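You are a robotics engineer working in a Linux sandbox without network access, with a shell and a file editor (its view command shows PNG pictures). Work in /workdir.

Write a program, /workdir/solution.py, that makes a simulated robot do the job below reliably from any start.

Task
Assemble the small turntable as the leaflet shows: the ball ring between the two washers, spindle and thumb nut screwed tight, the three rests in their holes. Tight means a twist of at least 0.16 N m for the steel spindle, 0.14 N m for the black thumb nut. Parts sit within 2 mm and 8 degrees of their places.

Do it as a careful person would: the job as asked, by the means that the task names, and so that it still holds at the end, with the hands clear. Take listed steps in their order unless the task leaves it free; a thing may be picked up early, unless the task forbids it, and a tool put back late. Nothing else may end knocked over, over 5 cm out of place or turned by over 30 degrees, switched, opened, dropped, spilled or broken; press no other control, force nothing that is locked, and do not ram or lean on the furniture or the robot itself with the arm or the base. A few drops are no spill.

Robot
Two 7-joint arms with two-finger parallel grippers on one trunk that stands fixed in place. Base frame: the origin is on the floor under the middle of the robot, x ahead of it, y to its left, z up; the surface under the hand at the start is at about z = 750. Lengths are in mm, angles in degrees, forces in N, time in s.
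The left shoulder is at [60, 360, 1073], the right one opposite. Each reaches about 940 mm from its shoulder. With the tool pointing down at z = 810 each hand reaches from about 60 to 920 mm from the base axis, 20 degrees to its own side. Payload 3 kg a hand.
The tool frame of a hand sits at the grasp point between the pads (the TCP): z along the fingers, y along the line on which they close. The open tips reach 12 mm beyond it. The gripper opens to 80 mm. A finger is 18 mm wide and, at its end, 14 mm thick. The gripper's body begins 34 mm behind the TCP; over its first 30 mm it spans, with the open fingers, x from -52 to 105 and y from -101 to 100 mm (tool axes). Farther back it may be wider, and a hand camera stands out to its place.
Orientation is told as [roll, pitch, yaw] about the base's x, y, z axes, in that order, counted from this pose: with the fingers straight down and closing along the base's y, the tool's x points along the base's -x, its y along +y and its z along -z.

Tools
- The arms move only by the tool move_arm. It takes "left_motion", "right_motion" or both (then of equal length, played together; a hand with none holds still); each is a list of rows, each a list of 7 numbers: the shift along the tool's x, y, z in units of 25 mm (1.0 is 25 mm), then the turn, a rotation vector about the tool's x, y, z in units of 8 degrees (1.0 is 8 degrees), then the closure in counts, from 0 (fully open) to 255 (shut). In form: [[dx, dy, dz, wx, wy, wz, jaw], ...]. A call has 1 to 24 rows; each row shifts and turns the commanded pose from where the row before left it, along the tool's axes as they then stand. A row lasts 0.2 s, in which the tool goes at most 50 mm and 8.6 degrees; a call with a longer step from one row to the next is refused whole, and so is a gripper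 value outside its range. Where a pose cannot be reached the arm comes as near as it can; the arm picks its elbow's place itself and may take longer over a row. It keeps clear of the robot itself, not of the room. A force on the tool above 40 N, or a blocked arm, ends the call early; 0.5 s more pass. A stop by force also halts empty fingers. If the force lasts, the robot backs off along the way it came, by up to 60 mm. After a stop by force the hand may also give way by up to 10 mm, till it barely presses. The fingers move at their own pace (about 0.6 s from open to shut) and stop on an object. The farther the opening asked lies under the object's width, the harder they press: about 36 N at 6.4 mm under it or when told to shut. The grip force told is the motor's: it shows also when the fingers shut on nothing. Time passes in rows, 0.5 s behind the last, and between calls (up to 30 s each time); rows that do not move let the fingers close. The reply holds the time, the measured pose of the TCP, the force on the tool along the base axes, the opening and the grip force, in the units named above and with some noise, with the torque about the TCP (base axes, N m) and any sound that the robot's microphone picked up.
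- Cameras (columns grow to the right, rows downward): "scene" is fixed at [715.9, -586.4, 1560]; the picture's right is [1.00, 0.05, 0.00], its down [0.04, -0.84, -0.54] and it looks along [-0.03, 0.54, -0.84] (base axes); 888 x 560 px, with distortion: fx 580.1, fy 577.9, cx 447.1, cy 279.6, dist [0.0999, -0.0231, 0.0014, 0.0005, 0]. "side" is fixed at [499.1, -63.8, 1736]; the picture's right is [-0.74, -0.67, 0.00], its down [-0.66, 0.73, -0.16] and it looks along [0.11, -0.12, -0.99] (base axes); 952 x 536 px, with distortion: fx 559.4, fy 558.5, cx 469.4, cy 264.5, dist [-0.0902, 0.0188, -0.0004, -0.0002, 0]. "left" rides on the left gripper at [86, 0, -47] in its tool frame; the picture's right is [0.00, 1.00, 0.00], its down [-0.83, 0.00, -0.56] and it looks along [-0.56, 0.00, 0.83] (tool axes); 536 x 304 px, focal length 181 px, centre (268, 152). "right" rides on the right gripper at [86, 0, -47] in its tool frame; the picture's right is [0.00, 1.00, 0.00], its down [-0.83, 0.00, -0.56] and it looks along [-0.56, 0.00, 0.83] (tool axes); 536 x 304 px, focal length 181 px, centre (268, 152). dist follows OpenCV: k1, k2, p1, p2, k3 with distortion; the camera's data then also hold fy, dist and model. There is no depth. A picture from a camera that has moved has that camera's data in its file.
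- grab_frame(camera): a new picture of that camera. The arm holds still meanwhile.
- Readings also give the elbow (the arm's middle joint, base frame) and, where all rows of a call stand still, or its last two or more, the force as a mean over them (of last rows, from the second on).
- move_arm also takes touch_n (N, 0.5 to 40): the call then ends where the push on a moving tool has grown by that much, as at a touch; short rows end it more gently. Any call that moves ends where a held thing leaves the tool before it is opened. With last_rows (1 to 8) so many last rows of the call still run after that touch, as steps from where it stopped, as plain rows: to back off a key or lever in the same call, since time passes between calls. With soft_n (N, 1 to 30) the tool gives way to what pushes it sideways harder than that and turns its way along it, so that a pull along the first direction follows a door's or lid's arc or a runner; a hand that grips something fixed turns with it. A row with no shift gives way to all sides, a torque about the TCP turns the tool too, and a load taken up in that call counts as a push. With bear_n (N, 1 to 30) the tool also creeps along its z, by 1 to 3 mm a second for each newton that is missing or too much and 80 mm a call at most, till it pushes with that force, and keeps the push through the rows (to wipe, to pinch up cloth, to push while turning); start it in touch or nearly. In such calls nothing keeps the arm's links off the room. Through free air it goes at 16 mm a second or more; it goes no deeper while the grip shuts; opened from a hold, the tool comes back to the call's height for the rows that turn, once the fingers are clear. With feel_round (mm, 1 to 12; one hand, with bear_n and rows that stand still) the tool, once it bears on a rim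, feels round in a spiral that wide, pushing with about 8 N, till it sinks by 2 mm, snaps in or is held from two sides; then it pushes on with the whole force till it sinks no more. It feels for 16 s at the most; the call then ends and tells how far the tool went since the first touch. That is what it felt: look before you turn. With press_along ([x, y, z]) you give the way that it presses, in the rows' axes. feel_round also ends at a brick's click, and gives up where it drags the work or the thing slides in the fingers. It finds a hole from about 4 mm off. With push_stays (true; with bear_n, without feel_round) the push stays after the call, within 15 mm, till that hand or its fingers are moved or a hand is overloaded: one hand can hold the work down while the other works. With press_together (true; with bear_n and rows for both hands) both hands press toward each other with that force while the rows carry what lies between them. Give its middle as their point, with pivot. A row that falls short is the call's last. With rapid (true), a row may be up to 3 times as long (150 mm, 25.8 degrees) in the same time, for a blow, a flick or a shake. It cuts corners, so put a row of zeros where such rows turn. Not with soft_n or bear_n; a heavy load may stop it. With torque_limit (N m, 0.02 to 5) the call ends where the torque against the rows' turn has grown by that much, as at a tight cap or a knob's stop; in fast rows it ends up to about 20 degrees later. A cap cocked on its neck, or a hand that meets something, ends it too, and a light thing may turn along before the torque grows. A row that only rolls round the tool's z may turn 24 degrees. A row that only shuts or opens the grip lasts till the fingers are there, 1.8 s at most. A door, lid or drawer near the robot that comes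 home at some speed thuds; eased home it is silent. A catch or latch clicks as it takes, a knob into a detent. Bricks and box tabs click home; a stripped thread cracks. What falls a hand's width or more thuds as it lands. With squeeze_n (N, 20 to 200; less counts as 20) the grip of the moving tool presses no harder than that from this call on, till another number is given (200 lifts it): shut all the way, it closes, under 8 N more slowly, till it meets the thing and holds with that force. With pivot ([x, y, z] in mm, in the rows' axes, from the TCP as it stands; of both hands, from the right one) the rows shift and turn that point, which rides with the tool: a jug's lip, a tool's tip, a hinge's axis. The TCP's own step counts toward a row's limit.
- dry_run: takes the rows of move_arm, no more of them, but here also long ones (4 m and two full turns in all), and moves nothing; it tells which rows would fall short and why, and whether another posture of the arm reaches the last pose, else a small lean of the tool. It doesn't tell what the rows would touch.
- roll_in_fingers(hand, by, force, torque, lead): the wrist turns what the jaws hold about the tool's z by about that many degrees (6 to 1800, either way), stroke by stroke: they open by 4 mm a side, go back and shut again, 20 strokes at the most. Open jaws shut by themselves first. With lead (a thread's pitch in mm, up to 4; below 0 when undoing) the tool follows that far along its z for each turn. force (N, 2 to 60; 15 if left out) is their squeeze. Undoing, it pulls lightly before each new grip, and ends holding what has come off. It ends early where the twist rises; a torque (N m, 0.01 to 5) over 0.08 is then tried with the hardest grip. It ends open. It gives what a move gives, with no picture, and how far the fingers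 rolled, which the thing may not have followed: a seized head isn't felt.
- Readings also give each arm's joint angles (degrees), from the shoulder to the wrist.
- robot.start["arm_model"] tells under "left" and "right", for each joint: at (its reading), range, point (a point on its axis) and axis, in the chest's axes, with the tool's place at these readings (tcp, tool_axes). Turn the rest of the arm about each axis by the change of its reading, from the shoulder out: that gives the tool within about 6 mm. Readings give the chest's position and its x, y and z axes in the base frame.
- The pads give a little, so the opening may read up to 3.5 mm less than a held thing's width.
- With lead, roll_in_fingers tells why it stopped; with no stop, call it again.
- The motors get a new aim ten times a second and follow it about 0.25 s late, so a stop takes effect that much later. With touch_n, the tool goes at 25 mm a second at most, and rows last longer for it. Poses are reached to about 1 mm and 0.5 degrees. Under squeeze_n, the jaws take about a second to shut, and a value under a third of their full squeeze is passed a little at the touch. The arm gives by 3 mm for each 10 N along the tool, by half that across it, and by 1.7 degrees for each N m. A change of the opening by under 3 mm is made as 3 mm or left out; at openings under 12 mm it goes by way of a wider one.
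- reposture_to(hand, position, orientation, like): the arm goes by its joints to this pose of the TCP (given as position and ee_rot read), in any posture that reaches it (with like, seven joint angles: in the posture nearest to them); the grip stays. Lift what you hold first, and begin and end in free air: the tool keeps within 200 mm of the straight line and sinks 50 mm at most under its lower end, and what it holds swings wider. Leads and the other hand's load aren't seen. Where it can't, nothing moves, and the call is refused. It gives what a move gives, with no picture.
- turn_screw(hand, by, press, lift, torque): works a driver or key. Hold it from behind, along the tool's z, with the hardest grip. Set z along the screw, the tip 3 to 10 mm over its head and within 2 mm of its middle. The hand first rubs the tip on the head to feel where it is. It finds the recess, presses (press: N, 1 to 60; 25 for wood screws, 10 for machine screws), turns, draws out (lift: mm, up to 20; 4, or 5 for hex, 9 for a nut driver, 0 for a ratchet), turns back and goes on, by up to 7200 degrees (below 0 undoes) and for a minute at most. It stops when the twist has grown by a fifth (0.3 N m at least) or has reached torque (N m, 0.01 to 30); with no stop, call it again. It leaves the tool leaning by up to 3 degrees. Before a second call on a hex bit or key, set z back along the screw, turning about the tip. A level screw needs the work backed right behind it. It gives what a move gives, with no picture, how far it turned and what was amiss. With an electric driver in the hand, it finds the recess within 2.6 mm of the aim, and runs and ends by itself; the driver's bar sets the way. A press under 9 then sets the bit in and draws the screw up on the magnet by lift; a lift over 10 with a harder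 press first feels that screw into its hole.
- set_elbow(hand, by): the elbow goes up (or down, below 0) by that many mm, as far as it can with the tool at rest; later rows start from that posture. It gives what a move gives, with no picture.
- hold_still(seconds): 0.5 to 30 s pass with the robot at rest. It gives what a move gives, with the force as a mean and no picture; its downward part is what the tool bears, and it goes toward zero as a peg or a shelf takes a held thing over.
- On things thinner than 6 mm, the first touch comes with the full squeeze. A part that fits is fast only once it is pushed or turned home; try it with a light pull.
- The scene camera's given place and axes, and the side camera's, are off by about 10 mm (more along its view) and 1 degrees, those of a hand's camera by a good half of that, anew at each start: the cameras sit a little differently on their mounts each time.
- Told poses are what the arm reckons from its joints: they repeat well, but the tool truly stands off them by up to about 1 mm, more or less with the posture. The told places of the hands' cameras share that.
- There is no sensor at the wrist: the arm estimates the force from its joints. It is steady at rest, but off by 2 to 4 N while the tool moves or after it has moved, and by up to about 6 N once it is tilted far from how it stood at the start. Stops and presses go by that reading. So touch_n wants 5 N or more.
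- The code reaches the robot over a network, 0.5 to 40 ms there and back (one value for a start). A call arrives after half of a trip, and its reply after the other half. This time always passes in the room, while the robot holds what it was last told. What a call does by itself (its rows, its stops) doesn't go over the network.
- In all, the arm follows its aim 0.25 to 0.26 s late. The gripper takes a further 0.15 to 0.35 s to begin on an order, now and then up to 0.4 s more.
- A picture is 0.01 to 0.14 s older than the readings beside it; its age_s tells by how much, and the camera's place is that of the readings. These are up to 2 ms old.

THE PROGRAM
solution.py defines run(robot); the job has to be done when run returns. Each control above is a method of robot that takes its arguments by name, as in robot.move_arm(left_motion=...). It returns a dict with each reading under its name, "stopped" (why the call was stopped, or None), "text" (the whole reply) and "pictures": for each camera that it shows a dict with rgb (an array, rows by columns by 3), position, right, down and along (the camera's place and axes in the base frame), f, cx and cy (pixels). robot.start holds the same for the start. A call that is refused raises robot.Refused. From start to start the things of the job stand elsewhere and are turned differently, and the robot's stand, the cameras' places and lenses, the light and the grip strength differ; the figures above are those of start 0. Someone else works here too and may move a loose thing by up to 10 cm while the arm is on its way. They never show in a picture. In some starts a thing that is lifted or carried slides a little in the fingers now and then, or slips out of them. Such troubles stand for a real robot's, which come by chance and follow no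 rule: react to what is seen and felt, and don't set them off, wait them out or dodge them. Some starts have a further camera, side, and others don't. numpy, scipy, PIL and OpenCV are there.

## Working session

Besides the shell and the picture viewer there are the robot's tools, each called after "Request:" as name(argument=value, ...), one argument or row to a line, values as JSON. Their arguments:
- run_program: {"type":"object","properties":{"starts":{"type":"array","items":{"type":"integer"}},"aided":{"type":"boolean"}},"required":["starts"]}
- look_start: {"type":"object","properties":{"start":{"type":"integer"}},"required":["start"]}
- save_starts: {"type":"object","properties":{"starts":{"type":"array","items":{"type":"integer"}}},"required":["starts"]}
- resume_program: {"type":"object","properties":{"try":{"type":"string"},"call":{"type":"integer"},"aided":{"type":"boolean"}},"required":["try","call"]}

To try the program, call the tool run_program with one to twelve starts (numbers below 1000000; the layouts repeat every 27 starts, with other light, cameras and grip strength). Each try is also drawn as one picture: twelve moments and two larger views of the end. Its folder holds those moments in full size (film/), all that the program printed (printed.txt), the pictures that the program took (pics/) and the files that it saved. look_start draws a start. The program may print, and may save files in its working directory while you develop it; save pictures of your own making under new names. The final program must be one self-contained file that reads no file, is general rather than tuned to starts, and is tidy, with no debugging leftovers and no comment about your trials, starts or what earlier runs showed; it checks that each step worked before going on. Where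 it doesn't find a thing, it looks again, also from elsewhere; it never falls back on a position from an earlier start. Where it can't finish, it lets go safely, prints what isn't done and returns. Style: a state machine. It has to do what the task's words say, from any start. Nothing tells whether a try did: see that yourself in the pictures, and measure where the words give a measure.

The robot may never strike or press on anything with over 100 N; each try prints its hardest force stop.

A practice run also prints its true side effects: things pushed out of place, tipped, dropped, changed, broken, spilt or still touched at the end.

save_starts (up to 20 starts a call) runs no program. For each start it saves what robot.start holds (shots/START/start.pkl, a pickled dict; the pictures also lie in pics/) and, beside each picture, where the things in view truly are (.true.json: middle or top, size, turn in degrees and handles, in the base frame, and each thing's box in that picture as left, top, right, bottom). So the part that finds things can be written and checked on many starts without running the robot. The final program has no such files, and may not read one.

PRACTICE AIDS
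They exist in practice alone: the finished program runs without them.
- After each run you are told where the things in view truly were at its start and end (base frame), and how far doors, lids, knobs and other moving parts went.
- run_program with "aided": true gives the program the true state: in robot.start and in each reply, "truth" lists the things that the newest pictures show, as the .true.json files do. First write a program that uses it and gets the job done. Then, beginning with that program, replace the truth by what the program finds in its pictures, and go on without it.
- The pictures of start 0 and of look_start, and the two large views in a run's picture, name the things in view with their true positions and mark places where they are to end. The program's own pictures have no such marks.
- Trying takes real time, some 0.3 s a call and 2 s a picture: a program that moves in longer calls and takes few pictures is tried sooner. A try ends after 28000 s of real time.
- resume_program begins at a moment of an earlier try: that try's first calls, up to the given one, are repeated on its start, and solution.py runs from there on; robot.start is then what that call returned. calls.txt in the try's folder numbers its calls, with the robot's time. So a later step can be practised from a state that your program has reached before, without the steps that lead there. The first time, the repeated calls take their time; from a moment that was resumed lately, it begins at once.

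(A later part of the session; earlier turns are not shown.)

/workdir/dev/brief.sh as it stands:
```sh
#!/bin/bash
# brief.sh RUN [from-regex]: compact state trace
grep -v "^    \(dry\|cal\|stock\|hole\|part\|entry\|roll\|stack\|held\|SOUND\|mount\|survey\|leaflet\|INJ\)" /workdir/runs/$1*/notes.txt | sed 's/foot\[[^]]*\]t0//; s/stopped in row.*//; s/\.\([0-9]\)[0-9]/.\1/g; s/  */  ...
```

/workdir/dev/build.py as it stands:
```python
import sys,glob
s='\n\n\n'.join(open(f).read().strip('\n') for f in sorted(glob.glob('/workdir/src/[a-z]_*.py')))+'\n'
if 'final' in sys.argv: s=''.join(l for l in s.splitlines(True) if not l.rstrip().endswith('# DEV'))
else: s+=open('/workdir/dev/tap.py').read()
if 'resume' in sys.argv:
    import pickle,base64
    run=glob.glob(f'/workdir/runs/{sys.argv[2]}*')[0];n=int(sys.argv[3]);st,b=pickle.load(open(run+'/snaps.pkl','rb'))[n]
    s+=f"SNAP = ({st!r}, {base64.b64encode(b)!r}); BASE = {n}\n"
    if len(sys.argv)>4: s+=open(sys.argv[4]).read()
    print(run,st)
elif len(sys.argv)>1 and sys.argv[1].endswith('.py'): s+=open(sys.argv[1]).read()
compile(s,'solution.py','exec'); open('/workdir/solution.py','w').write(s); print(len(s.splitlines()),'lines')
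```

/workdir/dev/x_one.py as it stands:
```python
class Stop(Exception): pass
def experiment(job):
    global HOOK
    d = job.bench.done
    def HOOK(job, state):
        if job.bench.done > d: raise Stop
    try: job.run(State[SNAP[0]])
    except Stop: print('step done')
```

```bash
cd /workdir; W=150 dev/brief.sh 049_start3006 | tail -75; python dev/build.py resume 049_start3006 747 dev/x_one.py
```

```text
#662 t1683 7 rest SEAT rest[717, 28, 874]t3 rest[630, 107, 830]t0 rest[831, 100, 758]t90
 seat True [ 0.4 0.1 -0.6] (0.7 -0.6 10.6) None
#668 t1694 7 rest INSPECT rest[716, 98, 830]t0 rest[630, 106, 830]t0 rest[831, 100, 758]t90
 inspect [-0.0 0.0 0.2] 0.2 0.9
#675 t1706 8 rest PLAN rest[716, 98, 830]t0 rest[630, 106, 830]t0 rest[831, 100, 758]t90
 plan inf None None
 slide [0. 0. 0.]
#677 t1712 8 rest HUNT 
 hunt (([829.1 120.0 757.7] 90.0 0.7) ([834.9 78.2 757.8] 90.0 0.5) ([834.8 119.5 758.4] 90.0 0.4) ([839.3 80.2 756.9] 90.0 0.4) ([735.4 88.7 805.1] 4
 truth rest[716, 98, 830]t0 rest[630, 106, 830]t0 rest[831, 100, 758]t90
 found [831.9 100.2 757.7] [ 0.1 -0.9 -0. ]
#684 t1737 8 rest PLAN rest[716, 98, 830]t0 rest[630, 106, 830]t0 rest[831, 100, 758]t90
 plan inf None None
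 slide [0. 0. 0.]
#686 t1757 8 rest HUNT 
 hunt (([829.1 119.9 757.5] 90.0 0.7) ([835.1 78.2 757.7] 90.0 0.5) ([837.5 121.6 748.8] 72.8 0.3) ([840.0 80.2 757.6] 90.0 0.3) ([612.9 118.3 796.5] 
 truth rest[716, 98, 830]t0 rest[630, 106, 830]t0 rest[831, 100, 758]t90
 found [831.9 100.1 757.5] [ 0.1 -0.9 0. ]
#693 t1781 8 rest PLAN rest[716, 98, 830]t0 rest[630, 106, 830]t0 rest[831, 100, 758]t90
 plan inf None None
 slide [0. 0. 0.]
#695 t1802 8 rest HUNT 
 hunt (([828.6 119.7 758.1] 90.0 0.7) ([835.1 77.9 758.2] 90.0 0.5) ([835.1 78.0 758.1] 90.0 0.5) ([831.6 120.0 757.9] 90.0 0.5) ([847.2 110.2 741.0] 
 truth rest[716, 98, 830]t0 rest[630, 106, 830]t0 rest[831, 100, 758]t90
 found [831.6 99.9 758.1] [ 0.1 -0.9 -0. ]
#702 t1825 8 rest PLAN rest[716, 98, 830]t0 rest[630, 106, 830]t0 rest[831, 100, 758]t90
 plan inf None None
 slide [0. 0. 0.]
#704 t1846 8 rest HUNT 
 hunt (([828.8 119.9 757.6] 90.0 0.8) ([834.9 78.0 757.8 ] 90.0 0.5) ([832.0 118.5 754.5] 71.7 0.4) ([843.4 82.4 757.1] 90.0 0.3) ([735.0 87.7 805.6] 
 truth rest[716, 98, 830]t0 rest[630, 106, 830]t0 rest[831, 100, 758]t90
 found [831.8 100.1 757.6] [ 0.1 -0.9 -0. ]
#711 t1868 8 rest PLAN rest[716, 98, 830]t0 rest[630, 106, 830]t0 rest[831, 100, 758]t90
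 plan inf None None
 slide [0. 0. 0.]
#713 t1888 8 rest HUNT 
 hunt (([829.1 119.9 757.5] 90.0 0.7) ([835.1 78.3 757.7] 90.0 0.5) ([833.0 120.3 757.2] 90.0 0.5) ([841.0 80.9 757.2] 90.0 0.3) ([614.5 117.8 799.3] 
 truth rest[716, 98, 830]t0 rest[630, 106, 830]t0 rest[831, 100, 758]t90
 found [831.9 100.1 757.5] [ 0.1 -0.9 -0. ]
#720 t1912 8 rest PLAN rest[716, 98, 830]t0 rest[630, 106, 830]t0 rest[831, 100, 758]t90
 plan inf None None
 slide [0. 0. 0.]
#722 t1933 8 rest HUNT 
 hunt (([829.1 120.1 757.5] 90.0 0.7) ([835.5 78.7 757.3] 90.0 0.5) ([831.9 120.1 757.7 ] 90.0 0.5) ([842.6 82.7 756.6] 90.0 0.3) ([847.2 111.1 741.1]
 truth rest[716, 98, 830]t0 rest[630, 106, 830]t0 rest[831, 100, 758]t90
 found [832.0 100.3 757.5] [ 0.1 -0.9 -0. ]
#729 t1956 8 rest PLAN rest[716, 98, 830]t0 rest[630, 106, 830]t0 rest[831, 100, 758]t90
 plan inf None None
 slide [0. 0. 0.]
#731 t1976 8 rest HUNT 
 hunt (([829.0 119.8 757.9] 90.0 0.8) ([835.0 78.2 757.9] 90.0 0.5) ([832.2 119.2 754.8] 72.0 0.4) ([841.7 81.8 756.9] 90.0 0.3) ([733.2 87.2 803.7] 4
 truth rest[716, 98, 830]t0 rest[630, 106, 830]t0 rest[831, 100, 758]t90
 found [831.9 100.0 757.9] [ 0.1 -0.9 -0. ]
#738 t1999 8 rest PLAN rest[716, 98, 830]t0 rest[630, 106, 830]t0 rest[831, 100, 758]t90
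 plan inf None None
 slide [0. 0. 0.]
#740 t2019 8 rest HUNT 
 hunt (([829.0 119.7 758.0] 90.0 0.7) ([835.1 78.1 758.1] 90.0 0.5) ([837.3 120.8 750.5] 74.1 0.3) ([843.2 83.3 756.0] 90.0 0.3) ([610.7 120.0 796.3] 
 truth rest[716, 98, 830]t0 rest[630, 106, 830]t0 rest[831, 100, 758]t90
 found [831.8 99.9 758.0] [ 0.1 -0.9 -0. ]
#747 t2042 8 rest PLAN rest[716, 98, 830]t0 rest[630, 106, 830]t0 rest[831, 100, 758]t90
 plan inf None None
 slide [0. 0. 0.]
#749 t2062 8 rest HUNT 
 hunt (([828.7 119.8 757.7] 90.0 0.7) ([835.2 78.2 757.6] 90.0 0.5) ([835.3 78.3 757.6] 90.0 0.5) ([838.0 119.9 749.5] 72.4 0.3) ([610.6 135.4 790.8] 
 truth rest[716, 98, 830]t0 rest[630, 106, 830]t0 rest[831, 100, 758]t90
 found [831.6 100.0 757.7] [ 0.1 -0.9 -0. ]
#756 t2083 8 rest PLAN rest[716, 98, 830]t0 rest[630, 106, 830]t0 rest[831, 100, 758]t90
 plan inf None None
 slide [0. 0. 0.]
#758 t2104 8 rest HUNT 
 hunt (([828.8 119.8 758.0] 90.0 0.7) ([834.8 78.0 758.2] 90.0 0.6) ([831.7 119.1 755.3] 72.8 0.4) ([837.4 81.2 754.5] 72.7 0.3) ([732.3 87.6 802.7] 4
 truth rest[716, 98, 830]t0 rest[630, 106, 830]t0 rest[831, 100, 758]t90
 found [831.7 100.0 758.0] [ 0.1 -0.9 -0. ]
#765 t2126 8 rest GIVE_UP rest[716, 98, 830]t0 rest[630, 106, 830]t0 rest[831, 100, 758]t90
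/workdir/runs/049_start3006 PLAN
2086 lines
```

Request:
resume_program(
  try="049_start3006",
  call=747,
  aided=true,
)

```text
start 3006: the program ran to its end; ended at 2369 s after 225 calls; force stops 0; side effects: none; picture: runs/055_start3006/film.png
truly, at the start (base frame, mm): iron turntable foot middle [677.0, 127.0, 767.0], turned -144.0 degrees; steel washer middle [666.0, -106.0, 776.0], turned -47.0 degrees; brass ball ring middle [765.0, -13.0, 777.0], turned -47.0 degrees; steel washer middle [716.0, -60.0, 776.0], turned -47.0 degrees; turntable head middle [482.0, 202.0, 761.0], turned -138.0 degrees; red pot rest middle [773.0, -107.0, 777.0], turned -47.0 degrees; red pot rest middle [740.0, -138.0, 777.0], turned -47.0 degrees; red pot rest middle [706.0, -170.0, 777.0], turned -47.0 degrees; steel spindle middle [823.0, -61.0, 791.0], turned 133.0 degrees; black thumb nut middle [586.0, -30.0, 755.0], turned -82.0 degrees; small turntable leaflet middle [818.0, 321.0, 883.0], turned -56.0 degrees; parts holder middle [742.0, -87.0, 763.0], turned -47.0 degrees
truly, at the end (base frame, mm): iron turntable foot middle [624.0, 157.0, 767.0], turned -146.0 degrees; steel washer middle [624.0, 157.0, 798.0], turned -28.0 degrees; brass ball ring middle [624.0, 157.0, 803.0], turned -104.0 degrees; steel washer middle [624.0, 157.0, 808.0], turned 24.0 degrees; turntable head middle [624.0, 157.0, 821.0], turned -61.0 degrees; red pot rest middle [668.0, 182.0, 830.0], turned 144.0 degrees; red pot rest middle [624.0, 107.0, 830.0], turned 51.0 degrees; red pot rest middle [580.0, 183.0, 830.0], turned -107.0 degrees; steel spindle middle [624.0, 157.0, 809.0], turned -112.0 degrees; black thumb nut middle [624.0, 157.0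, 840.0], turned 28.0 degrees; small turntable leaflet middle [819.0, 321.0, 883.0], turned -56.0 degrees; parts holder middle [742.0, -87.0, 763.0], turned -47.0 degrees
The rest has slipped out of the fingers.
The rest has slipped out of the fingers.
step done
```

```bash
cd /workdir; W=140 dev/brief.sh 055_start3006 | head -70
```

```text
#747 t2042 8 rest PLAN rest[716, 98, 830]t0 rest[630, 106, 830]t0 rest[831, 100, 758]t90
 plan inf None None
 slide [-60.6 35. 0. ]
#749 t2049 8 rest MOVE_HEAD 
 hub 41.2 foot[676. 127. 767.]y-146.0 head[676. 127. 822.]y-125.0 spindle[676. 127. 809.]y-112.0 nut[676. 127. 840.]y27.0
 MOVED foot ([676. 127. 767.] -146.0) [624. 157. 767.] -146.0
 turned foot[624. 157. 767.]y-146.0 head[623. 158. 821.]y-121.0 spindle[624. 157. 809.]y-112.0 nut[624. 157. 840.]y28.0
#761 t2084 8 rest HUNT 
 hunt (([829. 119.9 757.8 ] 90.0 0.8) ([835.4 78.5 757.7 ] 90.0 0.6) ([835.0 78.4 757.7] 90.0 0.5) ([831.9 119.5 754.9] 71.9 0.3) ([830.3 94
 truth rest[667, 132, 830]t0 rest[580, 133, 830]t0 rest[831, 100, 758]t90
 found [831.8 100.1 757.8 ] [ 0.1 -0.9 0. ]
#767 t2095 8 rest PLAN rest[667, 132, 830]t0 rest[580, 133, 830]t0 rest[831, 100, 758]t90
 plan 282.3 ([831.8 100.1 765.8 ] 23.1 22) (left (40 56.0 20) 1)
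 head turn 60
#789 t2106 8 rest MOVE_HEAD 
 hub 40.6 foot[624. 157. 767.]y-146.0 head[624. 158. 822.]y-121.0 spindle[624. 157. 809.]y-112.0 nut[624. 157. 840.]y28.0
 turned foot[624. 157. 767.]y-146.0 head[623. 157. 821.]y-60.0 spindle[624. 157. 809.]y-112.0 nut[624. 157. 840.]y28.0
#802 t2136 8 rest PLAN rest[667, 182, 830]t0 rest[623, 107, 830]t0 rest[831, 100, 758]t90
 plan 282.3 ([831.8 100.1 765.8 ] 23.1 22) (left (40 56.0 20) 1)
 head turn 0
#825 t2149 8 rest CALIBRATE 
#833 t2164 8 rest PLAN rest[667, 182, 830]t0 rest[623, 107, 830]t0 rest[831, 100, 758]t90
 plan 272.3 ([831.8 100.1 765.8 ] 23.1 22) (left (40 56.0 20) 1)
 head turn 0
#855 t2173 8 rest APPROACH 
 stray 0.9
#859 t2186 8 rest GRASP rest[667, 182, 830]t0 rest[623, 107, 830]t0 rest[831, 100, 758]t90
 grasp [-0.0 0.0 0.4 ] 38.5 23.5
#863 t2192 8 rest ALIGN 
 goal inf None None
#863 t2192 8 rest SET_DOWN 
#865 t2197 8 rest RECOVER 
 DROPPED [709.6 36.1 892.1] 
#866 t2198 8 rest HUNT 
 hunt (([746.2 56.3 758.1] 90.0 0.7) ([785.2 72.2 758.1] 90.0 0.6) ([785.2 72.4 758.1] 90.0 0.6) ([747.3 54.1 758.1] 90.0 0.5) ([763.7 62.9 
 truth rest[667, 182, 830]t0 rest[623, 107, 830]t0 rest[765, 63, 758]t90
 found [764.7 63.8 758.1] [0.9 0.3 0. ]
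#872 t2210 8 rest PLAN rest[667, 182, 830]t0 rest[623, 107, 830]t0 rest[765, 63, 758]t90
 plan 238.8 ([774.9 68.0 763.1] -157.7 0) (left (16 32.0 31) 1)
 head turn 0
#894 t2225 8 rest APPROACH 
 stray 0.8
#899 t2241 8 rest GRASP rest[667, 182, 830]t0 rest[623, 107, 830]t0 rest[765, 63, 758]t90
 grasp [-0.0 -0.1 -0.3] 15.0 24.3
#903 t2248 8 rest ALIGN 
 goal inf None None
#903 t2248 8 rest SET_DOWN 
#905 t2254 8 rest RECOVER 
 DROPPED [590. -15.8 887.2] 
#906 t2255 8 rest HUNT 
 hunt (([601.7 5.8 758.2] 90.0 0.7) ([601.9 5.8 758.2] 90.0 0.7) ([613.7 -34.6 758.2] 90.0 0.5) ([613.5 -34.7 758.2] 90.0 0.5) ([693.4 200.1
 truth rest[667, 182, 830]t0 rest[623, 107, 830]t0 rest[607, -14, 758]t90
 found [607.2 -13.4 758.2] [ 0.2 -0.9 0. ]
#912 t2265 8 rest PLAN rest[667, 182, 830]t0 rest[623, 107, 830]t0 rest[607, -14, 758]t90
 plan 75.8 ([610.2 -24.0 763.2] 105.8 0) (right (16 32.0 31) 1)
#926 t2289 8 rest CALIBRATE 
#935 t2308 8 rest PLAN rest[667, 182, 830]t0 rest[623, 107, 830]t0 rest[607, -14, 758]t90
 plan 65.8 ([610.2 -24.0 763.2] 105.8 0) (right (16 32.0 31) 1)
#944 t2317 8 rest APPROACH 
 stray 0.8
#948 t2331 8 rest GRASP rest[667, 182, 830]t0 rest[623, 107, 830]t0 rest[607, -14, 758]t90
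 grasp [-0.0 -0.2 -0.2] 15.0 23.9
#953 t2338 8 rest ALIGN 
 goal 39.2 ([576.1 184.6 841.2] 150.0 -89.9) 1
#959 t2347 8 rest SEAT rest[667, 182, 830]t0 rest[623, 107, 830]t0 rest[487, 236, 875]t0
 seat True [ 0.3 0.1 -1.0] (-0.5 -0.2 6.0) None
#965 t2357 8 rest INSPECT rest[668, 182, 830]t0 rest[624, 107, 830]t0 rest[580, 183, 830]t0
 inspect [-0.0 0.1 0.4] 0.5 0.9
#972 t2369 9 - VERIFY 
```

```bash
cd /workdir; grep -n "DROPPED\|INJ" runs/049_start3006/notes.txt runs/055_start3006/notes.txt | cut -c1-200; sed -n '860,867p;900,907p' runs/055_start3006/calls.txt | cut -c1-260; cat dev/x_slips.py; cat dev/calls.py
```

```text
runs/049_start3006/notes.txt:31:    INJECTED
runs/049_start3006/notes.txt:33:    DROPPED [788.4 -16.8 915.7] None
runs/049_start3006/notes.txt:106:    INJECTED
runs/049_start3006/notes.txt:108:    DROPPED [ 665.2 -105.4  886.2] None
runs/049_start3006/notes.txt:178:    INJECTED
runs/049_start3006/notes.txt:180:    DROPPED [684.3 114.6 886.4] None
runs/049_start3006/notes.txt:233:    INJECTED
runs/049_start3006/notes.txt:235:    DROPPED [675.6 127.6 885.5] None
runs/049_start3006/notes.txt:290:    INJECTED
runs/049_start3006/notes.txt:292:    DROPPED [481.5 203.3 898.3] None
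runs/049_start3006/notes.txt:324:    INJECTED
runs/049_start3006/notes.txt:326:    DROPPED [645.6  76.2 890.4] None
runs/049_start3006/notes.txt:388:    INJECTED
runs/049_start3006/notes.txt:390:    DROPPED [714.4  98.9 906.6] None
runs/049_start3006/notes.txt:456:    INJECTED
runs/049_start3006/notes.txt:458:    DROPPED [ 773.4 -107.2  900.1] None
runs/055_start3006/notes.txt:106:    DROPPED [709.6  36.1 892.1] stopped in row 14 (left hand): the held thing left the tool; the commanded pose is now the measured one
runs/055_start3006/notes.txt:142:    DROPPED [590.  -15.8 887.2] stopped in row 17 (left hand): the held thing left the tool; the commanded pose is now the measured one
860 2186.6 s move_arm
861 2189.0 s move_arm
862 2190.1 s move_arm
863 2191.8 s move_arm
864 2194.1 s move_arm
865 2197.4 s move_arm
866 2198.5 s move_arm
867 2202.0 s move_arm
900 2242.4 s move_arm
901 2244.7 s move_arm
902 2245.8 s move_arm
903 2247.6 s move_arm
904 2249.9 s move_arm
905 2253.5 s move_arm
906 2254.8 s move_arm
907 2258.0 s move_arm
SLIP = {}
_play = Hand.play
def _hook(job, state):
    if not SLIP:
        rng = np.random.default_rng(int(abs(job.hands[0].place[0]) * 10) + SEED)
        SLIP.update({k: int(rng.integers(7, 25)) for k in DROPS}); dev_note('SLIPS', dict(SLIP))
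    SLIP['job'] = job
HOOK = _hook
def play(self, rows, **options):
    job = SLIP.get('job'); k = job and job.bench.done
    if self.held and SLIP.get(k) and not job.placed and not options:
        n = SLIP[k]
        if n <= len(rows) and n <= 20:
            SLIP[k] = 0
            m = self.motion(rows[:n + 2] + PAUSE + PAUSE); r = m[f'{self.side}_motion']
            for row in r[max(n - 2, 0):]: row[6] = 255 * (1 - (self.width + 7) / 80)
            self.command('move_arm', **m); self.jaw = r[-1][6]
            dev_note('INJECTED'); raise Dropped
        SLIP[k] = max(n - len(rows), 1)
    return _play(self, rows, **options)
Hand.play = play
SEED, DROPS = 1, range(9)
import sys,pickle,glob,numpy as np
run=glob.glob(f'/workdir/runs/{sys.argv[1]}*')[0];st,log=pickle.load(open(run+'/log.pkl','rb'));h=sys.argv[4] if len(sys.argv)>4 else 'right'
for i in range(int(sys.argv[2]),min(len(log),int(sys.argv[3]))):
    n,k,r=log[i]
    if n=='dry_run': continue
    if n=='grab_frame': print(i,n,k,[(t['name'].split()[-1],t['centre'],t['tilt']) for t in r.get('truth',[]) if t['name'].split()[-1] in sys.argv[5:]]);continue
    m=k.get(h+'_motion');extra=[l for l in r['text'].split('\n') if not l.startswith(('left','right','chest','clock'))]
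    print(i,n,(len(m),np.round(np.sum(m,0)[:3]*25,1).tolist(),round(m[0][6])) if m else '',{a:b for a,b in k.items() if 'motion' not in a},r[h+'_position'],r[h+'_ee_rot'],'F',r[h+'_force'],'w',r[h+'_gripper_width'],r[h+'_gripper_force'],' '.join(extra)[:200])
```

```bash
cd /workdir; python dev/calls.py 055_start3006 112 120 left | cut -c1-330;  python dev/calls.py 055_start3006 152 160 left | cut -c1-330; grep -c "left the tool" runs/049_start30*/notes.txt; grep "left the tool" runs/0[0-4]*/notes.txt | cut -c1-120 | head -30
```

```text
112 move_arm (3, [9.2, 0.2, 23.0], 77) {} [831.7, 100.6, 790.9] [-0.2, -22.0, 23.2] F [0.4, -0.1, 1.1] w 56.1 0.1 
113 move_arm (9, [9.4, 0.1, 23.3], 77) {'touch_n': 8} [832.1, 99.6, 768.2] [0.1, -22.2, 23.2] F [-2.1, -0.4, 6.6] w 56.2 0.0 
114 move_arm (1, [0.0, 0.0, 0.0], 255) {} [831.8, 100.2, 766.2] [-0.4, -21.9, 23.4] F [0.2, -0.4, 2.7] w 38.5 23.5 
115 move_arm (6, [-5.6, -0.0, -13.9], 255) {} [831.6, 100.2, 780.7] [0.3, -21.7, 23.2] F [0.1, -0.4, 1.9] w 38.5 24.3 
116 move_arm (7, [-40.9, 0.1, -102.9], 255) {} [831.5, 100.0, 891.6] [0.0, -21.9, 23.3] F [0.3, -0.2, 1.3] w 38.5 23.8 
117 move_arm (24, [54.7, -181.6, -26.3], 255) {} [709.6, 36.1, 892.1] [0.3, -11.1, -54.8] F [0.6, 0.1, 0.0] w 0.0 16.8 heard: thud stopped in row 14 (left hand): the held thing left the tool; the commanded pose is now the measured one
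118 move_arm (1, [0.0, 0.0, 0.0], 153) {} [709.6, 36.0, 892.1] [0.2, -11.1, -54.8] F [0.9, -0.1, -0.1] w 31.9 0.0 
119 move_arm (15, [48.8, -41.6, -17.2], 153) {} [643.5, 14.1, 905.3] [0.2, 0.1, 18.4] F [0.7, -0.2, 0.2] w 31.9 0.0 
152 move_arm (3, [0.2, -0.5, 24.4], 153) {} [774.9, 68.2, 789.1] [0.2, 0.1, -157.7] F [0.3, -0.9, 0.0] w 31.9 0.0 
153 move_arm (9, [-0.0, -0.1, 26.0], 153) {'touch_n': 8} [774.9, 67.9, 762.7] [0.2, 0.1, -157.7] F [-0.3, -1.3, 0.7] w 31.9 0.1 
154 move_arm (1, [0.0, 0.0, 0.0], 255) {} [774.9, 67.9, 762.8] [0.2, 0.1, -157.7] F [-0.5, -1.4, 0.7] w 15.0 24.3 
155 move_arm (6, [0.0, 0.0, -15.0], 255) {} [775.5, 67.9, 777.7] [-0.1, -0.3, -157.7] F [0.0, -1.2, -0.3] w 15.0 24.1 
156 move_arm (7, [-0.6, -0.0, -110.0], 255) {} [774.4, 67.7, 887.4] [0.0, -0.1, -157.7] F [0.8, 0.0, -0.6] w 15.0 23.9 
157 move_arm (19, [-135.1, -129.5, -0.2], 255) {} [590.0, -15.8, 887.2] [0.2, 0.0, -64.1] F [0.8, 0.5, 0.4] w 0.0 18.8 stopped in row 17 (left hand): the held thing left the tool; the commanded pose is now the measured one
158 move_arm (1, [0.0, 0.0, 0.0], 153) {} [590.2, -15.5, 887.2] [0.2, 0.0, -64.1] F [0.7, 0.4, 0.5] w 31.9 0.1 
159 move_arm (13, [56.7, -35.7, -17.8], 153) {} [519.9, -9.6, 905.3] [0.2, -0.1, -5.4] F [1.3, 0.1, -0.6] w 31.9 0.1 
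runs/049_start3001/notes.txt:0
runs/049_start3002/notes.txt:2
runs/049_start3003/notes.txt:0
runs/049_start3004/notes.txt:0
runs/049_start3005/notes.txt:0
runs/049_start3006/notes.txt:0
runs/049_start3007/notes.txt:0
runs/049_start3008/notes.txt:0
runs/049_start3009/notes.txt:0
runs/049_start3010/notes.txt:0
runs/022_start10/notes.txt:    DROPPED [ 696.2 -257.2  892.1] stopped in row 4 (right hand): the held thing left the too
runs/028_start2/notes.txt:    DROPPED [811.4 -40.6 855.3] stopped in row 3 (left hand): the held thing left the tool; th
runs/029_start8/notes.txt:    DROPPED [733.4 -24.5 794.6] stopped in row 5 (left hand): the held thing left the tool; th
runs/029_start8/notes.txt:    DROPPED [708.  -10.7 901.1] stopped in row 5 (right hand): the held thing left the tool; t
runs/029_start8/notes.txt:    DROPPED [700.5 -58.8 900.2] stopped in row 5 (right hand): the held thing left the tool; t
runs/031_start8/notes.txt:    DROPPED [680.5 -90.2 909.3] stopped in row 4 (right hand): the held thing left the tool; t
runs/032_start11/notes.txt:    DROPPED [ 665.7 -145.9  880.9] stopped in row 4 (right hand): the held thing left the too
runs/032_start11/notes.txt:    DROPPED [ 671.7 -160.2  887.9] stopped in row 7 (right hand): the held thing left the too
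runs/032_start11/notes.txt:    DROPPED [ 678.9 -159.4  888.5] stopped in row 6 (right hand): the held thing left the too
runs/035_start12/notes.txt:    DROPPED [420.  101.1 788.2] stopped in row 6 (right hand): the held thing left the tool; 
runs/042_start2004/notes.txt:    DROPPED [844.  -30.2 916.4] stopped in row 6 (right hand): the held thing left the tool
runs/049_start3002/notes.txt:    DROPPED [ 681.1 -112.   886.3] stopped in row 6 (right hand): the held thing left the t
runs/049_start3002/notes.txt:    DROPPED [ 745.3 -160.9  900.4] stopped in row 7 (right hand): the held thing left the t
```

```bash
cd /workdir; python dev/build.py final; awk 'length>100' solution.py | head; grep -n "dev_\|DEV\|truth\|open(" solution.py; python - <<'E'
import ast,re,collections
src=open('/workdir/solution.py').read();t=ast.parse(src)
loads=collections.Counter()
for n in ast.walk(t):
    if isinstance(n,ast.Name) and isinstance(n.ctx,ast.Load): loads[n.id]+=1
    if isinstance(n,ast.Attribute) and isinstance(n.ctx,ast.Load): loads['.'+n.attr]+=1
top=[]
for n in t.body:
    if isinstance(n,(ast.Import,ast.ImportFrom)): top+=[(a.asname or a.name) for a in n.names]
    elif isinstance(n,(ast.FunctionDef,ast.ClassDef)): top.append(n.name)
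    elif isinstance(n,ast.Assign): top+=[x.id for tg in n.targets for x in ast.walk(tg) if isinstance(x,ast.Name)]
print('unused top',[x for x in top if not loads[x]])
print('dup top',[x for x,c in collections.Counter(top).items() if c>1])
for c in t.body:
    if isinstance(c,ast.ClassDef):
        for f in c.body:
            if isinstance(f,ast.FunctionDef) and not loads['.'+f.name] and not f.name.startswith('__') and not (c.name=='Job' and ('State.'+f.name.upper()) in src): print('unused method',c.name,f.name)
for f in ast.walk(t):
    if isinstance(f,ast.FunctionDef):
        st={x.id for x in ast.walk(f) if isinstance(x,ast.Name) and isinstance(x.ctx,ast.Store)}|{a.arg for a in f.args.args}
        ld={x.id for x in ast.walk(f) if isinstance(x,ast.Name) and isinstance(x.ctx,ast.Load)}
        u=st-ld-{'_','self'}
        if u: print('unused local',f.name,u)
import builtins
defined=set(top)|set(dir(builtins))
for f in ast.walk(t):
    if isinstance(f,ast.Name) and isinstance(f.ctx,ast.Store): defined.add(f.id)
    if isinstance(f,ast.arg): defined.add(f.arg)
    if isinstance(f,ast.FunctionDef): defined.add(f.name)
    if isinstance(f,ast.ExceptHandler) and f.name: defined.add(f.name)
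print('undefined',[k for k in loads if not k.startswith('.') and k not in defined])
attrs={n.attr for n in ast.walk(t) if isinstance(n,ast.Attribute) and isinstance(n.ctx,ast.Store)}
print('unused attrs',[a for a in attrs if not loads['.'+a]])
E
cat src/c_vision.py
```

```text
1972 lines
unused top ['run']
dup top []
undefined []
unused attrs []
# --------------------------------------------------------------------------- seeing

LENS_PLACE = np.array([86.0, 0.0, -47.0])
LENS_AXES = np.array([[0, 1, 0], [-0.8264, 0, -0.5631], [-0.5631, 0, 0.8264]]).T
HERE = np.zeros((1, 3))

Outline = namedtuple("Outline", "points pixels normals cues share")
Marks = namedtuple("Marks", "points pixels normals")
Sighting = namedtuple("Sighting", "place axis quality")


def box_corners(x, y, z):
    return np.array([(a, b, c) for a in x for b in y for c in z], float)


def frame_about(axis):
    """A rotation that takes the vertical to this axis."""
    side = unit(np.cross([0.0, 1.0, 0.0] if abs(axis[1]) < 0.9 else [1.0, 0.0, 0.0], axis))
    return np.column_stack([side, np.cross(axis, side), axis])


def sample(image, pixels, interpolation=cv2.INTER_LINEAR):
    pixels = pixels.astype(np.float32)
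    return cv2.remap(image, pixels[..., 0], pixels[..., 1], interpolation,
                     borderMode=cv2.BORDER_REPLICATE)


class View:
    """One picture, with the means to project places into it."""

    def __init__(self, picture, tool=None, mount=None):
        rgb = np.asarray(picture["rgb"])
        self.focal = np.array([picture["f"], picture.get("fy", picture["f"])], np.float32)
        self.centre = np.array([picture["cx"] - 0.5, picture["cy"] - 0.5], np.float32)
        if picture.get("dist") is not None:
            matrix = np.diag([*self.focal, 1.0])
            matrix[:2, 2] = self.centre
            rgb = cv2.undistort(rgb, matrix, np.asarray(picture["dist"], float))
        self.rgb = cv2.GaussianBlur(rgb.astype(np.float32), (0, 0), 0.6)
        red, green, blue = np.moveaxis(np.log(self.rgb + 12), 2, 0)
        self.tones = np.dstack([np.log(self.rgb.mean(2) + 12), blue - red, red - green])
        self.clear = cv2.erode((rgb.max(2) > 0).astype(np.uint8), np.ones((3, 3), np.uint8))
        self.clear[:3] = self.clear[-3:] = self.clear[:, :3] = self.clear[:, -3:] = 0
        self.told = (np.asarray(picture["position"], float),
                     np.column_stack([picture["right"], picture["down"], picture["along"]]))
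        self.tool = tool
        self.mount = mount

    @property
    def error(self):
        """How far from its true place this view may put a thing on the table."""
        if self.tool is None:
            return 45.0
        return 10.0 if self.mount.any() else 25.0

    def lens(self, mount=None):
        """The camera's place and axes; a hand's camera is corrected by its mount's error."""
        if self.tool is None:
            return self.told
        mount = self.mount if mount is None else mount
        place, axes = self.tool
        return place + axes @ (LENS_PLACE + mount[:3]), axes @ turn(mount[3:]) @ LENS_AXES

    def project(self, points, mount=None):
        place, axes = self.lens(mount)
        return self.flatten((points - place) @ axes)

    def flatten(self, local):
        return local[..., :2] / np.maximum(local[..., 2:], 1.0) * self.focal + self.centre

    def shows(self, pixels):
        return sample(self.clear, np.clip(pixels, -9, 4000), cv2.INTER_NEAREST) > 0

    def cover(self, points):
        """Rule out the part of the picture behind a convex body."""
        hull = cv2.convexHull(np.clip(self.project(points), -4000, 4000).astype(np.int32))
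        cv2.fillConvexPoly(self.clear, hull, 0)
        cv2.polylines(self.clear, [hull], True, 0, 3)

    def cover_fingers(self, opening):
        place, axes = self.tool
        for side in (-1, 1):
            tip = box_corners((-10, 10), side * (opening / 2 + np.array([0, 15])), (-10, 12))
            root = box_corners((-12, 12), side * (opening / 2 + np.array([2, 28])), (-40, -16))
            self.cover(place + np.vstack([tip, root]) @ axes.T)

    def cover_shape(self, shape, place, axis=UP):
        rim = np.array([heading(angle) for angle in range(0, 360, 15)])
        for solid in shape.solids:
            ends = [rim * (solid.radius + 1) + z * UP for z in (solid.bottom, solid.top)]
            self.cover(place + np.vstack(ends) @ frame_about(axis).T)

    def contrast(self, pixels, normals, cues, gap):
        """How well the picture shows each edge point's cue: 1 at best."""
        inside = sample(self.tones, pixels - gap * normals)
        outside = sample(self.tones, pixels + gap * normals)
        step = inside - outside
        result = np.einsum("...i,...i", step, cues[..., :3])
        free, line = cues[..., 3], cues[..., 4]
        if free.any():
            size = np.minimum(2.5 * np.sqrt(np.einsum("...i,...i", step, step)), 1)
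            result = np.where(free, np.maximum(result, free * size), result)
        if line.any():
            dip = np.minimum(inside[..., 0], outside[..., 0]) - sample(self.tones, pixels)[..., 0]
            result = np.where(line, 9 * dip, result)
        return np.clip(result, -0.5, 1.0)


def outline(shape, view, place, axis=UP, spacing=2.0, most=72):
    """Points on the shape's edges that the shape itself does not hide from this view."""
    frame = frame_about(axis)
    eye = (view.lens()[0] - place) @ frame
    pixel = np.linalg.norm(eye) / view.focal[0]
    pieces = []
    for circle in shape.circles:
        count = int(np.clip(2 * np.pi * circle.radius / (pixel * spacing), 8, most))
        angles = np.arange(count) * 2 * np.pi / count
        out = np.column_stack([np.cos(angles), np.sin(angles), np.zeros(count)])
        points = out * circle.radius + circle.z * UP
        facing = np.sum(unit(eye - points) * out, 1)
        keep = {"all": facing < 2, "far": facing < 0, "near": facing > 0.1}[circle.arc]
        pieces.append(np.hstack([points, np.cross(UP, out), out, [circle.cue] * count])[keep])
    for wall in shape.walls:
        distance = np.hypot(eye[0], eye[1])
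        if distance < 2 * wall.radius:
            continue
        length = (wall.top - wall.bottom) * distance / np.linalg.norm(eye)
        heights = np.linspace(wall.bottom, wall.top, int(np.clip(length / pixel / spacing, 2, 24)))
        for side in (-1, 1):
            out = heading(np.degrees(np.arctan2(eye[1], eye[0])
                                     + side * np.arccos(wall.radius / distance)))
            pieces.append(np.array([[*(out * wall.radius + z * UP), *UP, *out, *wall.cue]
                                    for z in heights]))
    points, along, out, cues = np.hsplit(np.vstack(pieces), (3, 6, 9))
    rays = points[:, None] + unit(eye - points)[:, None] * np.arange(1.5, 90, 1.5)[:, None]
    radius, z = np.hypot(rays[..., 0], rays[..., 1]), rays[..., 2]
    seen = np.ones(len(points), bool)
    for solid in shape.solids:
        bore = solid.bore + 0.8 if solid.bore else -1
        seen &= ~((radius > bore) & (radius < solid.radius - 0.8)
                  & (z > solid.bottom + 0.8) & (z < solid.top - 0.8)).any(1)
    points, along, out = (v[seen] @ frame.T for v in (points, along, out))
    pixels = view.project(place + points)
    normals = unit(view.project(place + points + 0.2 * along) - pixels)[:, ::-1] * [1, -1]
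    outward = np.sum((view.project(place + points + 0.2 * out) - pixels) * normals, 1)
    share = float(view.shows(pixels[None]).mean()) if len(pixels) else 0.0
    return Outline(points, pixels, normals * np.where(outward < 0, -1, 1)[:, None],
                   cues[seen].astype(np.float32), share)


def match(shape, view, place, shifts, axis=UP, step=1.0, most=40, least_share=0.4):
    """The shape's match with the picture at each shift from a place; NaN where out of sight."""
    lens, axes = view.lens()
    depth = (place - lens) @ axes[:, 2]
    edge = outline(shape, view, place, axis, 2.5, most)
    if depth < 30 or not len(edge.points):
        return np.full(len(shifts), np.nan)
    local = ((place + edge.points - lens) @ axes).astype(np.float32)
    pixels = view.flatten(local[None] + (shifts @ axes).astype(np.float32)[:, None])
    gap = np.float32(max(1.4, 0.8 * step * view.focal[0] / depth))
    shown = view.shows(pixels)
    contrasts = view.contrast(pixels, edge.normals.astype(np.float32), edge.cues, gap)
    count = shown.sum(1)
    score = np.sum(contrasts * shown, 1) / np.maximum(count, 0.7 * len(local))
    return np.where(count >= least_share * len(local), score, np.nan)


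def square_grid(reach, step):
    line = np.arange(-round(reach / step), round(reach / step) + 1) * float(step)
    x, y = np.meshgrid(line, line, indexing="ij")
    return np.column_stack([x.ravel(), y.ravel(), np.zeros(x.size)])


def match_map(shape, view, corner, cells, step, axis=UP, tile=25):
    """The match of a shape over a grid of cells that begins at a corner."""
    scores = np.full((cells[0] + tile, cells[1] + tile), np.nan, np.float32)
    shifts = square_grid(tile // 2 * step, step)
    for i in range(0, cells[0], tile):
        for j in range(0, cells[1], tile):
            middle = corner + np.array([i + tile // 2, j + tile // 2, 0]) * step
            if view.shows(view.project(middle + shifts[None, ::12])).any():
                found = match(shape, view, middle, shifts, axis, step, most=24)
                scores[i:i + tile, j:j + tile] = found.reshape(tile, tile)
    return scores[:cells[0], :cells[1]]


def peaks(scores, window, count):
    """The indices of the highest local maxima, the best first."""
    scores = np.nan_to_num(scores, nan=-1.0)
    found = np.argwhere((scores == maximum_filter(scores, window)) & (scores > 0))
    return sorted(map(tuple, found), key=lambda index: -scores[index])[:count]


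def mark_edges(shape, view, place, axis, reach):
    """Find each outline point's edge within so many pixels; also tell how many were sought."""
    edge = outline(shape, view, place, axis)
    if not edge.share:
        return Marks(np.zeros((0, 3)), np.zeros((0, 2)), np.zeros((0, 2))), 0
    shown = view.shows(edge.pixels[None])[0]
    points, pixels, normals, cues = (values[shown] for values in edge[:4])
    offsets = np.arange(-reach - 1.25, reach + 1.26, 0.25)
    track = pixels[:, None] + normals[:, None] * offsets[:, None]
    colours = sample(view.rgb, track, cv2.INTER_CUBIC)
    grey = colours.mean(2)
    slope = np.linalg.norm(colours[:, 6:-2] - colours[:, 2:-6], axis=2)
    dip = grey[:, 8:] + grey[:, :-8] - 2 * grey[:, 4:-4]
    strength = np.where(cues[:, 4:], dip, slope)
    agrees = view.contrast(track[:, 4:-4], normals[:, None], cues[:, None], 1.5) > 0.2
    before, here, after = strength[:, :-2], strength[:, 1:-1], strength[:, 2:]
    offsets = offsets[5:-5]
    merit = here * ((here >= before) & (here > after) & agrees[:, 1:-1])
    merit *= 1 - 0.5 * (offsets / reach) ** 2
    rows, best = np.arange(len(points)), merit.argmax(1)
    before, here, after = before[rows, best], here[rows, best], after[rows, best]
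    shift = offsets[best] + 0.125 * (before - after) / np.minimum(before - 2 * here + after, -1e-6)
    good = merit[rows, best] > 3
    return Marks(points[good], (pixels + normals * shift[:, None])[good], normals[good]), len(rows)


def misses(view, marks, points, mount=None):
    """By how many pixels these points miss their marked edges."""
    return np.sum((view.project(points, mount) - marks.pixels) * marks.normals, 1)


def solve(residuals, start, prior, spread, scale):
    """Robust least squares, with a prior value and spread for each unknown."""
    values = np.array(start, float)
    pull = np.diag(1 / np.asarray(spread, float) ** 2)
    for _ in range(4):
        miss = residuals(values)
        slopes = np.column_stack([(residuals(values + 0.01 * e) - miss) / 0.01
                                  for e in np.eye(len(values))])
        weighted = slopes.T / (1 + (miss / scale) ** 2) ** 2
        gradient = weighted @ miss + pull @ (values - prior)
        values -= np.linalg.solve(weighted @ slopes + pull, gradient)
    return values


def fit(shape, views, place, axis=UP, shift=(20, 20, 0), tilt=0.0, along=np.eye(3)):
    """Refine a shape's pose. shift gives the spread allowed along each of the axes `along`,
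    tilt the spread of its turn about their x and y."""
    spread = np.maximum([*shift, *np.broadcast_to(tilt, 2)], 1e-3)
    values = np.zeros(5)

    def pose(v):
        return place + along @ v[:3], turn(along[:, :2] @ v[3:])

    for reach in (3.0, 2.0, 1.5):
        origin, turned = pose(values)
        marked, sought = zip(*(mark_edges(shape, view, origin, turned @ axis, reach)
                               for view in views))
        if sum(len(marks.points) for marks in marked) < 8:
            return Sighting(origin, turned @ axis, 0.0)

        def residuals(v):
            middle, rotation = pose(v)
            return np.concatenate([misses(view, marks, middle + marks.points @ turned @ rotation.T)
                                   for view, marks in zip(views, marked)])

        values = solve(residuals, values, 0, spread, reach / 2)
    origin, turned = pose(values)
    agreeing = np.sum(abs(residuals(values)) < 0.7)
    return Sighting(origin, turned @ axis, float(agreeing / sum(sought)))


def find(shape, view, near, reach, axis=UP, step=1.0, least_share=0.4):
    """The best sighting of a shape within reach of a place at the same height, and its match."""
    shifts = square_grid(reach, step)
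    scores = match(shape, view, near, shifts, axis, step, least_share=least_share)
    if np.isnan(scores).all():
        return Sighting(near, axis, 0.0), 0.0
    sighting = fit(shape, [view], near + shifts[np.nanargmax(scores)], axis)
    score = match(shape, view, sighting.place, HERE, axis, least_share=least_share)
    return sighting, float(np.nan_to_num(score[0]))


def gauge(shape, view, place):
    """The sighting of an upright shape that stands at a place, or somewhat higher."""
    rises = np.arange(-3, 12, 0.5)[:, None] * UP
    scores = np.nan_to_num(match(shape, view, place, rises, least_share=0))
    return fit(shape, [view], place + rises[scores.argmax()], shift=(1, 1, 5), tilt=5)


def calibrate_roughly(mount, shape, view, near):
    """Set a hand camera's mount error along its view, in place, by how large a shape looks."""
    scores = {}
    for depth in range(-30, 31, 5):
        mount[:3] = depth * LENS_AXES[:, 2]
        scores[depth] = find(shape, view, near, 50, step=2)[1]
    mount[:3] = max(scores, key=scores.get) * LENS_AXES[:, 2]


def calibrate(mount, shape, views, places):
    """Fit a hand camera's mount error, in place, to views of one thing that stood still.

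    Returns the thing's place and the worst view's share of edge points that agree."""
    height = places[0][2]
    values = np.array([*mount, *np.mean(places, 0)[:2]])
    prior = np.array([0.0] * 6 + [*values[6:]])
    for reach, scale in ((3.0, 30.0), (3.0, 3.0), (3.0, 1.5), (2.0, 1.0), (1.5, 0.7)):
        marked = [mark_edges(shape, view, place, UP, reach) for view, place in zip(views, places)]

        def each_view(v):
            return [misses(view, marks, at_height(v[6:], height) + marks.points, v[:6])
                    for view, (marks, _) in zip(views, marked)]

        values = solve(lambda v: np.concatenate(each_view(v)), values, prior,
                       [2.0, 2.0, 4.0] + [0.25] * 3 + [100.0] * 2, scale)
        mount[:] = values[:6]
        places = [at_height(values[6:], height)] * len(views)
    shares = [np.sum(abs(miss) < 0.8) / max(sought, 1)
              for miss, (_, sought) in zip(each_view(values), marked)]
    return places[0], float(min(shares))
```

```bash
cd /workdir; cat src/d_search.py; ls runs | sed 's/.*start//' | sort -n | uniq | tr '\n' ' '
```

```text
# --------------------------------------------------------------------------- searching the table

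Area = namedtuple("Area", "corner cells")
CELL = 3.0
WORKSPACE = Area(np.array([150.0, -900.0, 0.0]), (300, 550))


def area_round(place, reach):
    return Area(at_height(place, 0) - [reach, reach, 0], (int(2 * reach / CELL),) * 2)


def chart(shape, view, area, z, axis=UP):
    """The match of a shape in each cell of an area."""
    return np.nan_to_num(match_map(shape, view, at_height(area.corner, z), area.cells, CELL, axis))


def cell_place(area, index, z):
    return at_height(area.corner + CELL * np.array([*index, 0]), z)


def agree(votes):
    """Rank (view, place, score) votes by their support from all views, the best first.

    Of the votes for one thing, that of the most exact view comes first."""
    ranked = []
    for view, place, score in votes:
        support = {}
        for other, where, weight in votes:
            if apart(place, where) < max(view.error, other.error):
                support[other] = max(support.get(other, 0), weight ** 2)
        if score ** 2 > 0.3 * max(support.values()):
            ranked.append((sum(support.values()) * (1 + 1 / view.error + score / 50), place))
    return sorted(ranked, key=lambda entry: -entry[0])


def search(shape, views, area, z, taken=()):
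    """Likely places of an upright shape, away from the (place, radius) spots that are taken."""
    votes = []
    for view in views:
        scores = chart(shape, view, area, z)
        found = [(view, cell_place(area, index, z), float(scores[index]))
                 for index in peaks(scores, 9, 40)]
        votes += [vote for vote in found
                  if all(apart(vote[1], place) > radius for place, radius in taken)][:6]
    return agree(votes)


def holder_places(middle, yaw):
    return [at_height(middle + turn(yaw * UP) @ [x, y, 0], TABLE_Z + z) for _, x, y, z in HOLDER]


def search_holder(views, area):
    """The holder's middle and turn, from the pattern of the parts on it; None if not seen."""
    votes, yaws = [], {}
    for view in views:
        charts = {kind: np.pad(maximum_filter(chart(SHAPES[kind], view, area, TABLE_Z + z), 3), 40)
                  for kind, z in {(kind, z) for kind, _, _, z in HOLDER}}
        best = (0.0,)
        for yaw in range(0, 360, 3):
            total = 0
            for (kind, *_), place in zip(HOLDER, holder_places(np.zeros(3), yaw)):
                i, j = 40 + np.round(place[:2] / CELL).astype(int)
                total = total + charts[kind][i:i + area.cells[0], j:j + area.cells[1]]
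            index = np.unravel_index(total.argmax(), total.shape)
            best = max(best, (float(total[index]) / len(HOLDER), index, yaw))
        if best[0] > 0.4:
            votes.append((view, cell_place(area, best[1], TABLE_Z), best[0]))
            yaws[tuple(votes[-1][1])] = best[2]
    for _, middle in agree(votes):
        return middle, yaws[tuple(middle)]
    return None


def leaflet_sheet(middle, yaw, across, upward):
    """Points on the leaflet, by their shares of its width from the middle and of its height."""
    local = np.column_stack([across, upward, upward]) * LEAFLET_SIZE
    return middle + local @ turn(yaw * UP).T


def search_leaflet(views, foot):
    """The middle of the leaflet's lower edge and its turn; None if it is not seen."""
    line = np.linspace(0.04, 0.96, 12)
    ones = np.ones_like(line)
    across = np.concatenate([line - 0.5, line - 0.5, -ones / 2, ones / 2])
    upward = np.concatenate([0 * ones, ones, line, line])
    best = (0.35, None)
    for yaw in bearing(foot) - 90 + np.arange(-90, 91, 3):
        shifts = np.array([(u, n, 0) for u in range(-300, 301, 10) for n in range(80, 400, 8)])
        middles = foot + shifts @ turn(yaw * UP).T
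        total, count = 0, 0
        for view in views:
            inside, outside = (
                view.project(middles[:, None] + leaflet_sheet(
                    0, yaw, across * size, 0.5 + (upward - 0.5) * size)) for size in (0.96, 1.04))
            step = sample(view.tones, inside) - sample(view.tones, outside)
            shown = view.shows(inside) & view.shows(outside)
            paler = np.maximum(step[..., 1] * GREY.blue, step[..., 0] * -DARK.bright)
            total, count = total + np.sum(np.clip(paler, -0.5, 1) * shown, 1), count + shown.sum(1)
        scores = total / np.maximum(count, 0.5 * len(views) * len(across))
        if scores.max() > best[0]:
            best = (scores.max(), (middles[scores.argmax()], yaw))
    dev_note("leaflet", best)  # DEV
    return best[1]


# --------------------------------------------------------------------------- hunting a stray part

Guess = namedtuple("Guess", "score middle axis")

# The quality of a sighting that ends a hunt.
SURE_SIGHTING = {"spindle": 0.36, "washer": 0.5, "ring": 0.4, "head": 0.45, "nut": 0.6,
                 "rest": 0.45}


def lower_end(kind, middle, axis):
    return middle - SHAPES[kind].height / 2 * axis


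def first_guesses(kind, tilt, views, area, z):
    """Where single views suggest a part with this tilt, on a surface near this height."""
    size = max(SHAPES[kind].height, 2 * SHAPES[kind].radius)
    count = 1 + int(size / 2.4 * np.sin(np.radians(tilt)))
    for toward in np.linspace(0, 360, count, endpoint=False):
        axis = tilted(tilt, toward)
        shape = looks(kind, axis)
        level = z - surface(shape, HERE, axis)[:, 2].min()
        for view in views:
            scores = chart(shape, view, area, level, axis)
            for index in peaks(scores, 9, 6):
                middle = cell_place(area, index, level) + shape.height / 2 * axis
                yield Guess(scores[index], middle, axis)


def settle(kind, views, guess, swing, reach, step):
    """The guess, shifted and swung to where it matches best in all views together."""
    line = np.arange(-reach, reach + 0.1, step)
    shifts = box_corners(line, line, line)
    swings = np.arange(-swing, swing + 1, 10)
    found = []
    for vector in box_corners(swings, swings, [0]):
        axis = turn(frame_about(guess.axis) @ vector) @ guess.axis
        shape, place = looks(kind, axis), lower_end(kind, guess.middle, axis)
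        scores = np.mean([np.nan_to_num(match(shape, view, place, shifts, axis, step, most=24),
                                        nan=0.4) for view in views], 0)
        found.append(Guess(scores.max(), guess.middle + shifts[scores.argmax()], axis))
    return max(found, key=lambda entry: entry.score)


def is_taken(kind, place, axis, taken):
    """Whether a part's middle, or that of its lower half, would lie on a place that is taken."""
    spots = [place + share * SHAPES[kind].height * axis for share in (0.22, 0.5)]
    return any(np.linalg.norm(spot - other) < 12 for spot, other in product(spots, taken))


def best_apart(kind, guesses, count, taken):
    """The best guesses that differ from each other and lie on none of the places taken."""
    kept = []
    for guess in sorted(guesses, key=lambda entry: -entry.score):
        alike = any(np.linalg.norm(guess.middle - other.middle) < 10
                    and guess.axis @ other.axis > 0.8 for other in kept)
        if len(kept) < count and not alike and not is_taken(
                kind, lower_end(kind, guess.middle, guess.axis), guess.axis, taken):
            kept.append(guess)
    return kept


def exact_pose(kind, views, guess):
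    """Fit a guess to the views. The tilts of a part lying level count as the likelier ones."""
    shape = looks(kind, guess.axis)
    free = fit(shape, views, lower_end(kind, guess.middle, guess.axis), guess.axis, (9, 9, 9), 15,
               frame_about(guess.axis))
    oddness, tilt = min((abs(tilt - tilt_of(free.axis)), tilt) for tilt in LEVEL_TILTS[kind])
    axis = tilted(tilt, bearing(free.axis))
    start = settle(kind, views, guess._replace(axis=axis), 0, 4, 1)
    level = fit(shape, views, lower_end(kind, start.middle, axis), axis, (9, 9, 9))
    level = level._replace(quality=level.quality * start.score)
    free = free._replace(quality=free.quality * guess.score * (0.9 - oddness / 400))
    return level if oddness < 6 or level.quality > free.quality else free


def hunt(kind, views, grounds, taken):
    """The likeliest sighting of a part in any attitude on these (area, height) grounds."""
    found = []
    for tilt in LEVEL_TILTS[kind] + LEANING_TILTS[kind]:
        guesses = [guess for ground in grounds for guess in
                   best_apart(kind, first_guesses(kind, tilt, views, *ground), 15, taken)]
        for swing, reach, step in ((0, 15, 3), (20, 4.5, 1.5)):
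            guesses = [settle(kind, views, guess, swing, reach, step) for guess in guesses]
            guesses = best_apart(kind, guesses, 4, taken)
        found += [exact_pose(kind, views, guess) for guess in guesses]
    found = [seen for seen in found if not is_taken(kind, seen.place, seen.axis, taken)]
    dev_note("hunt", [(f.place, tilt_of(f.axis), f.quality) for f in sorted(found, key=lambda e: -e.quality)[:5]])  # DEV
    return max(found, key=lambda sighting: sighting.quality, default=Sighting(HERE[0], UP, 0.0))
0 1 2 3 4 5 6 7 8 9 10 11 12 14 17 19 20 24 29 40 42 43 45 46 47 48 49 50 52 53 1080 1081 1083 1084 1085 1086 1087 1088 1089 1090 1091 1092 2001 2002 2003 2004 2005 2006 2007 3001 3002 3003 3004 3005 3006 3007 3008 3009 3010 
```

```bash
cd /workdir; cp solution.py old/final_b.py; md5sum solution.py
```

```text
fe8b5e31c4f98416dce63f83ec8caceb  solution.py
```

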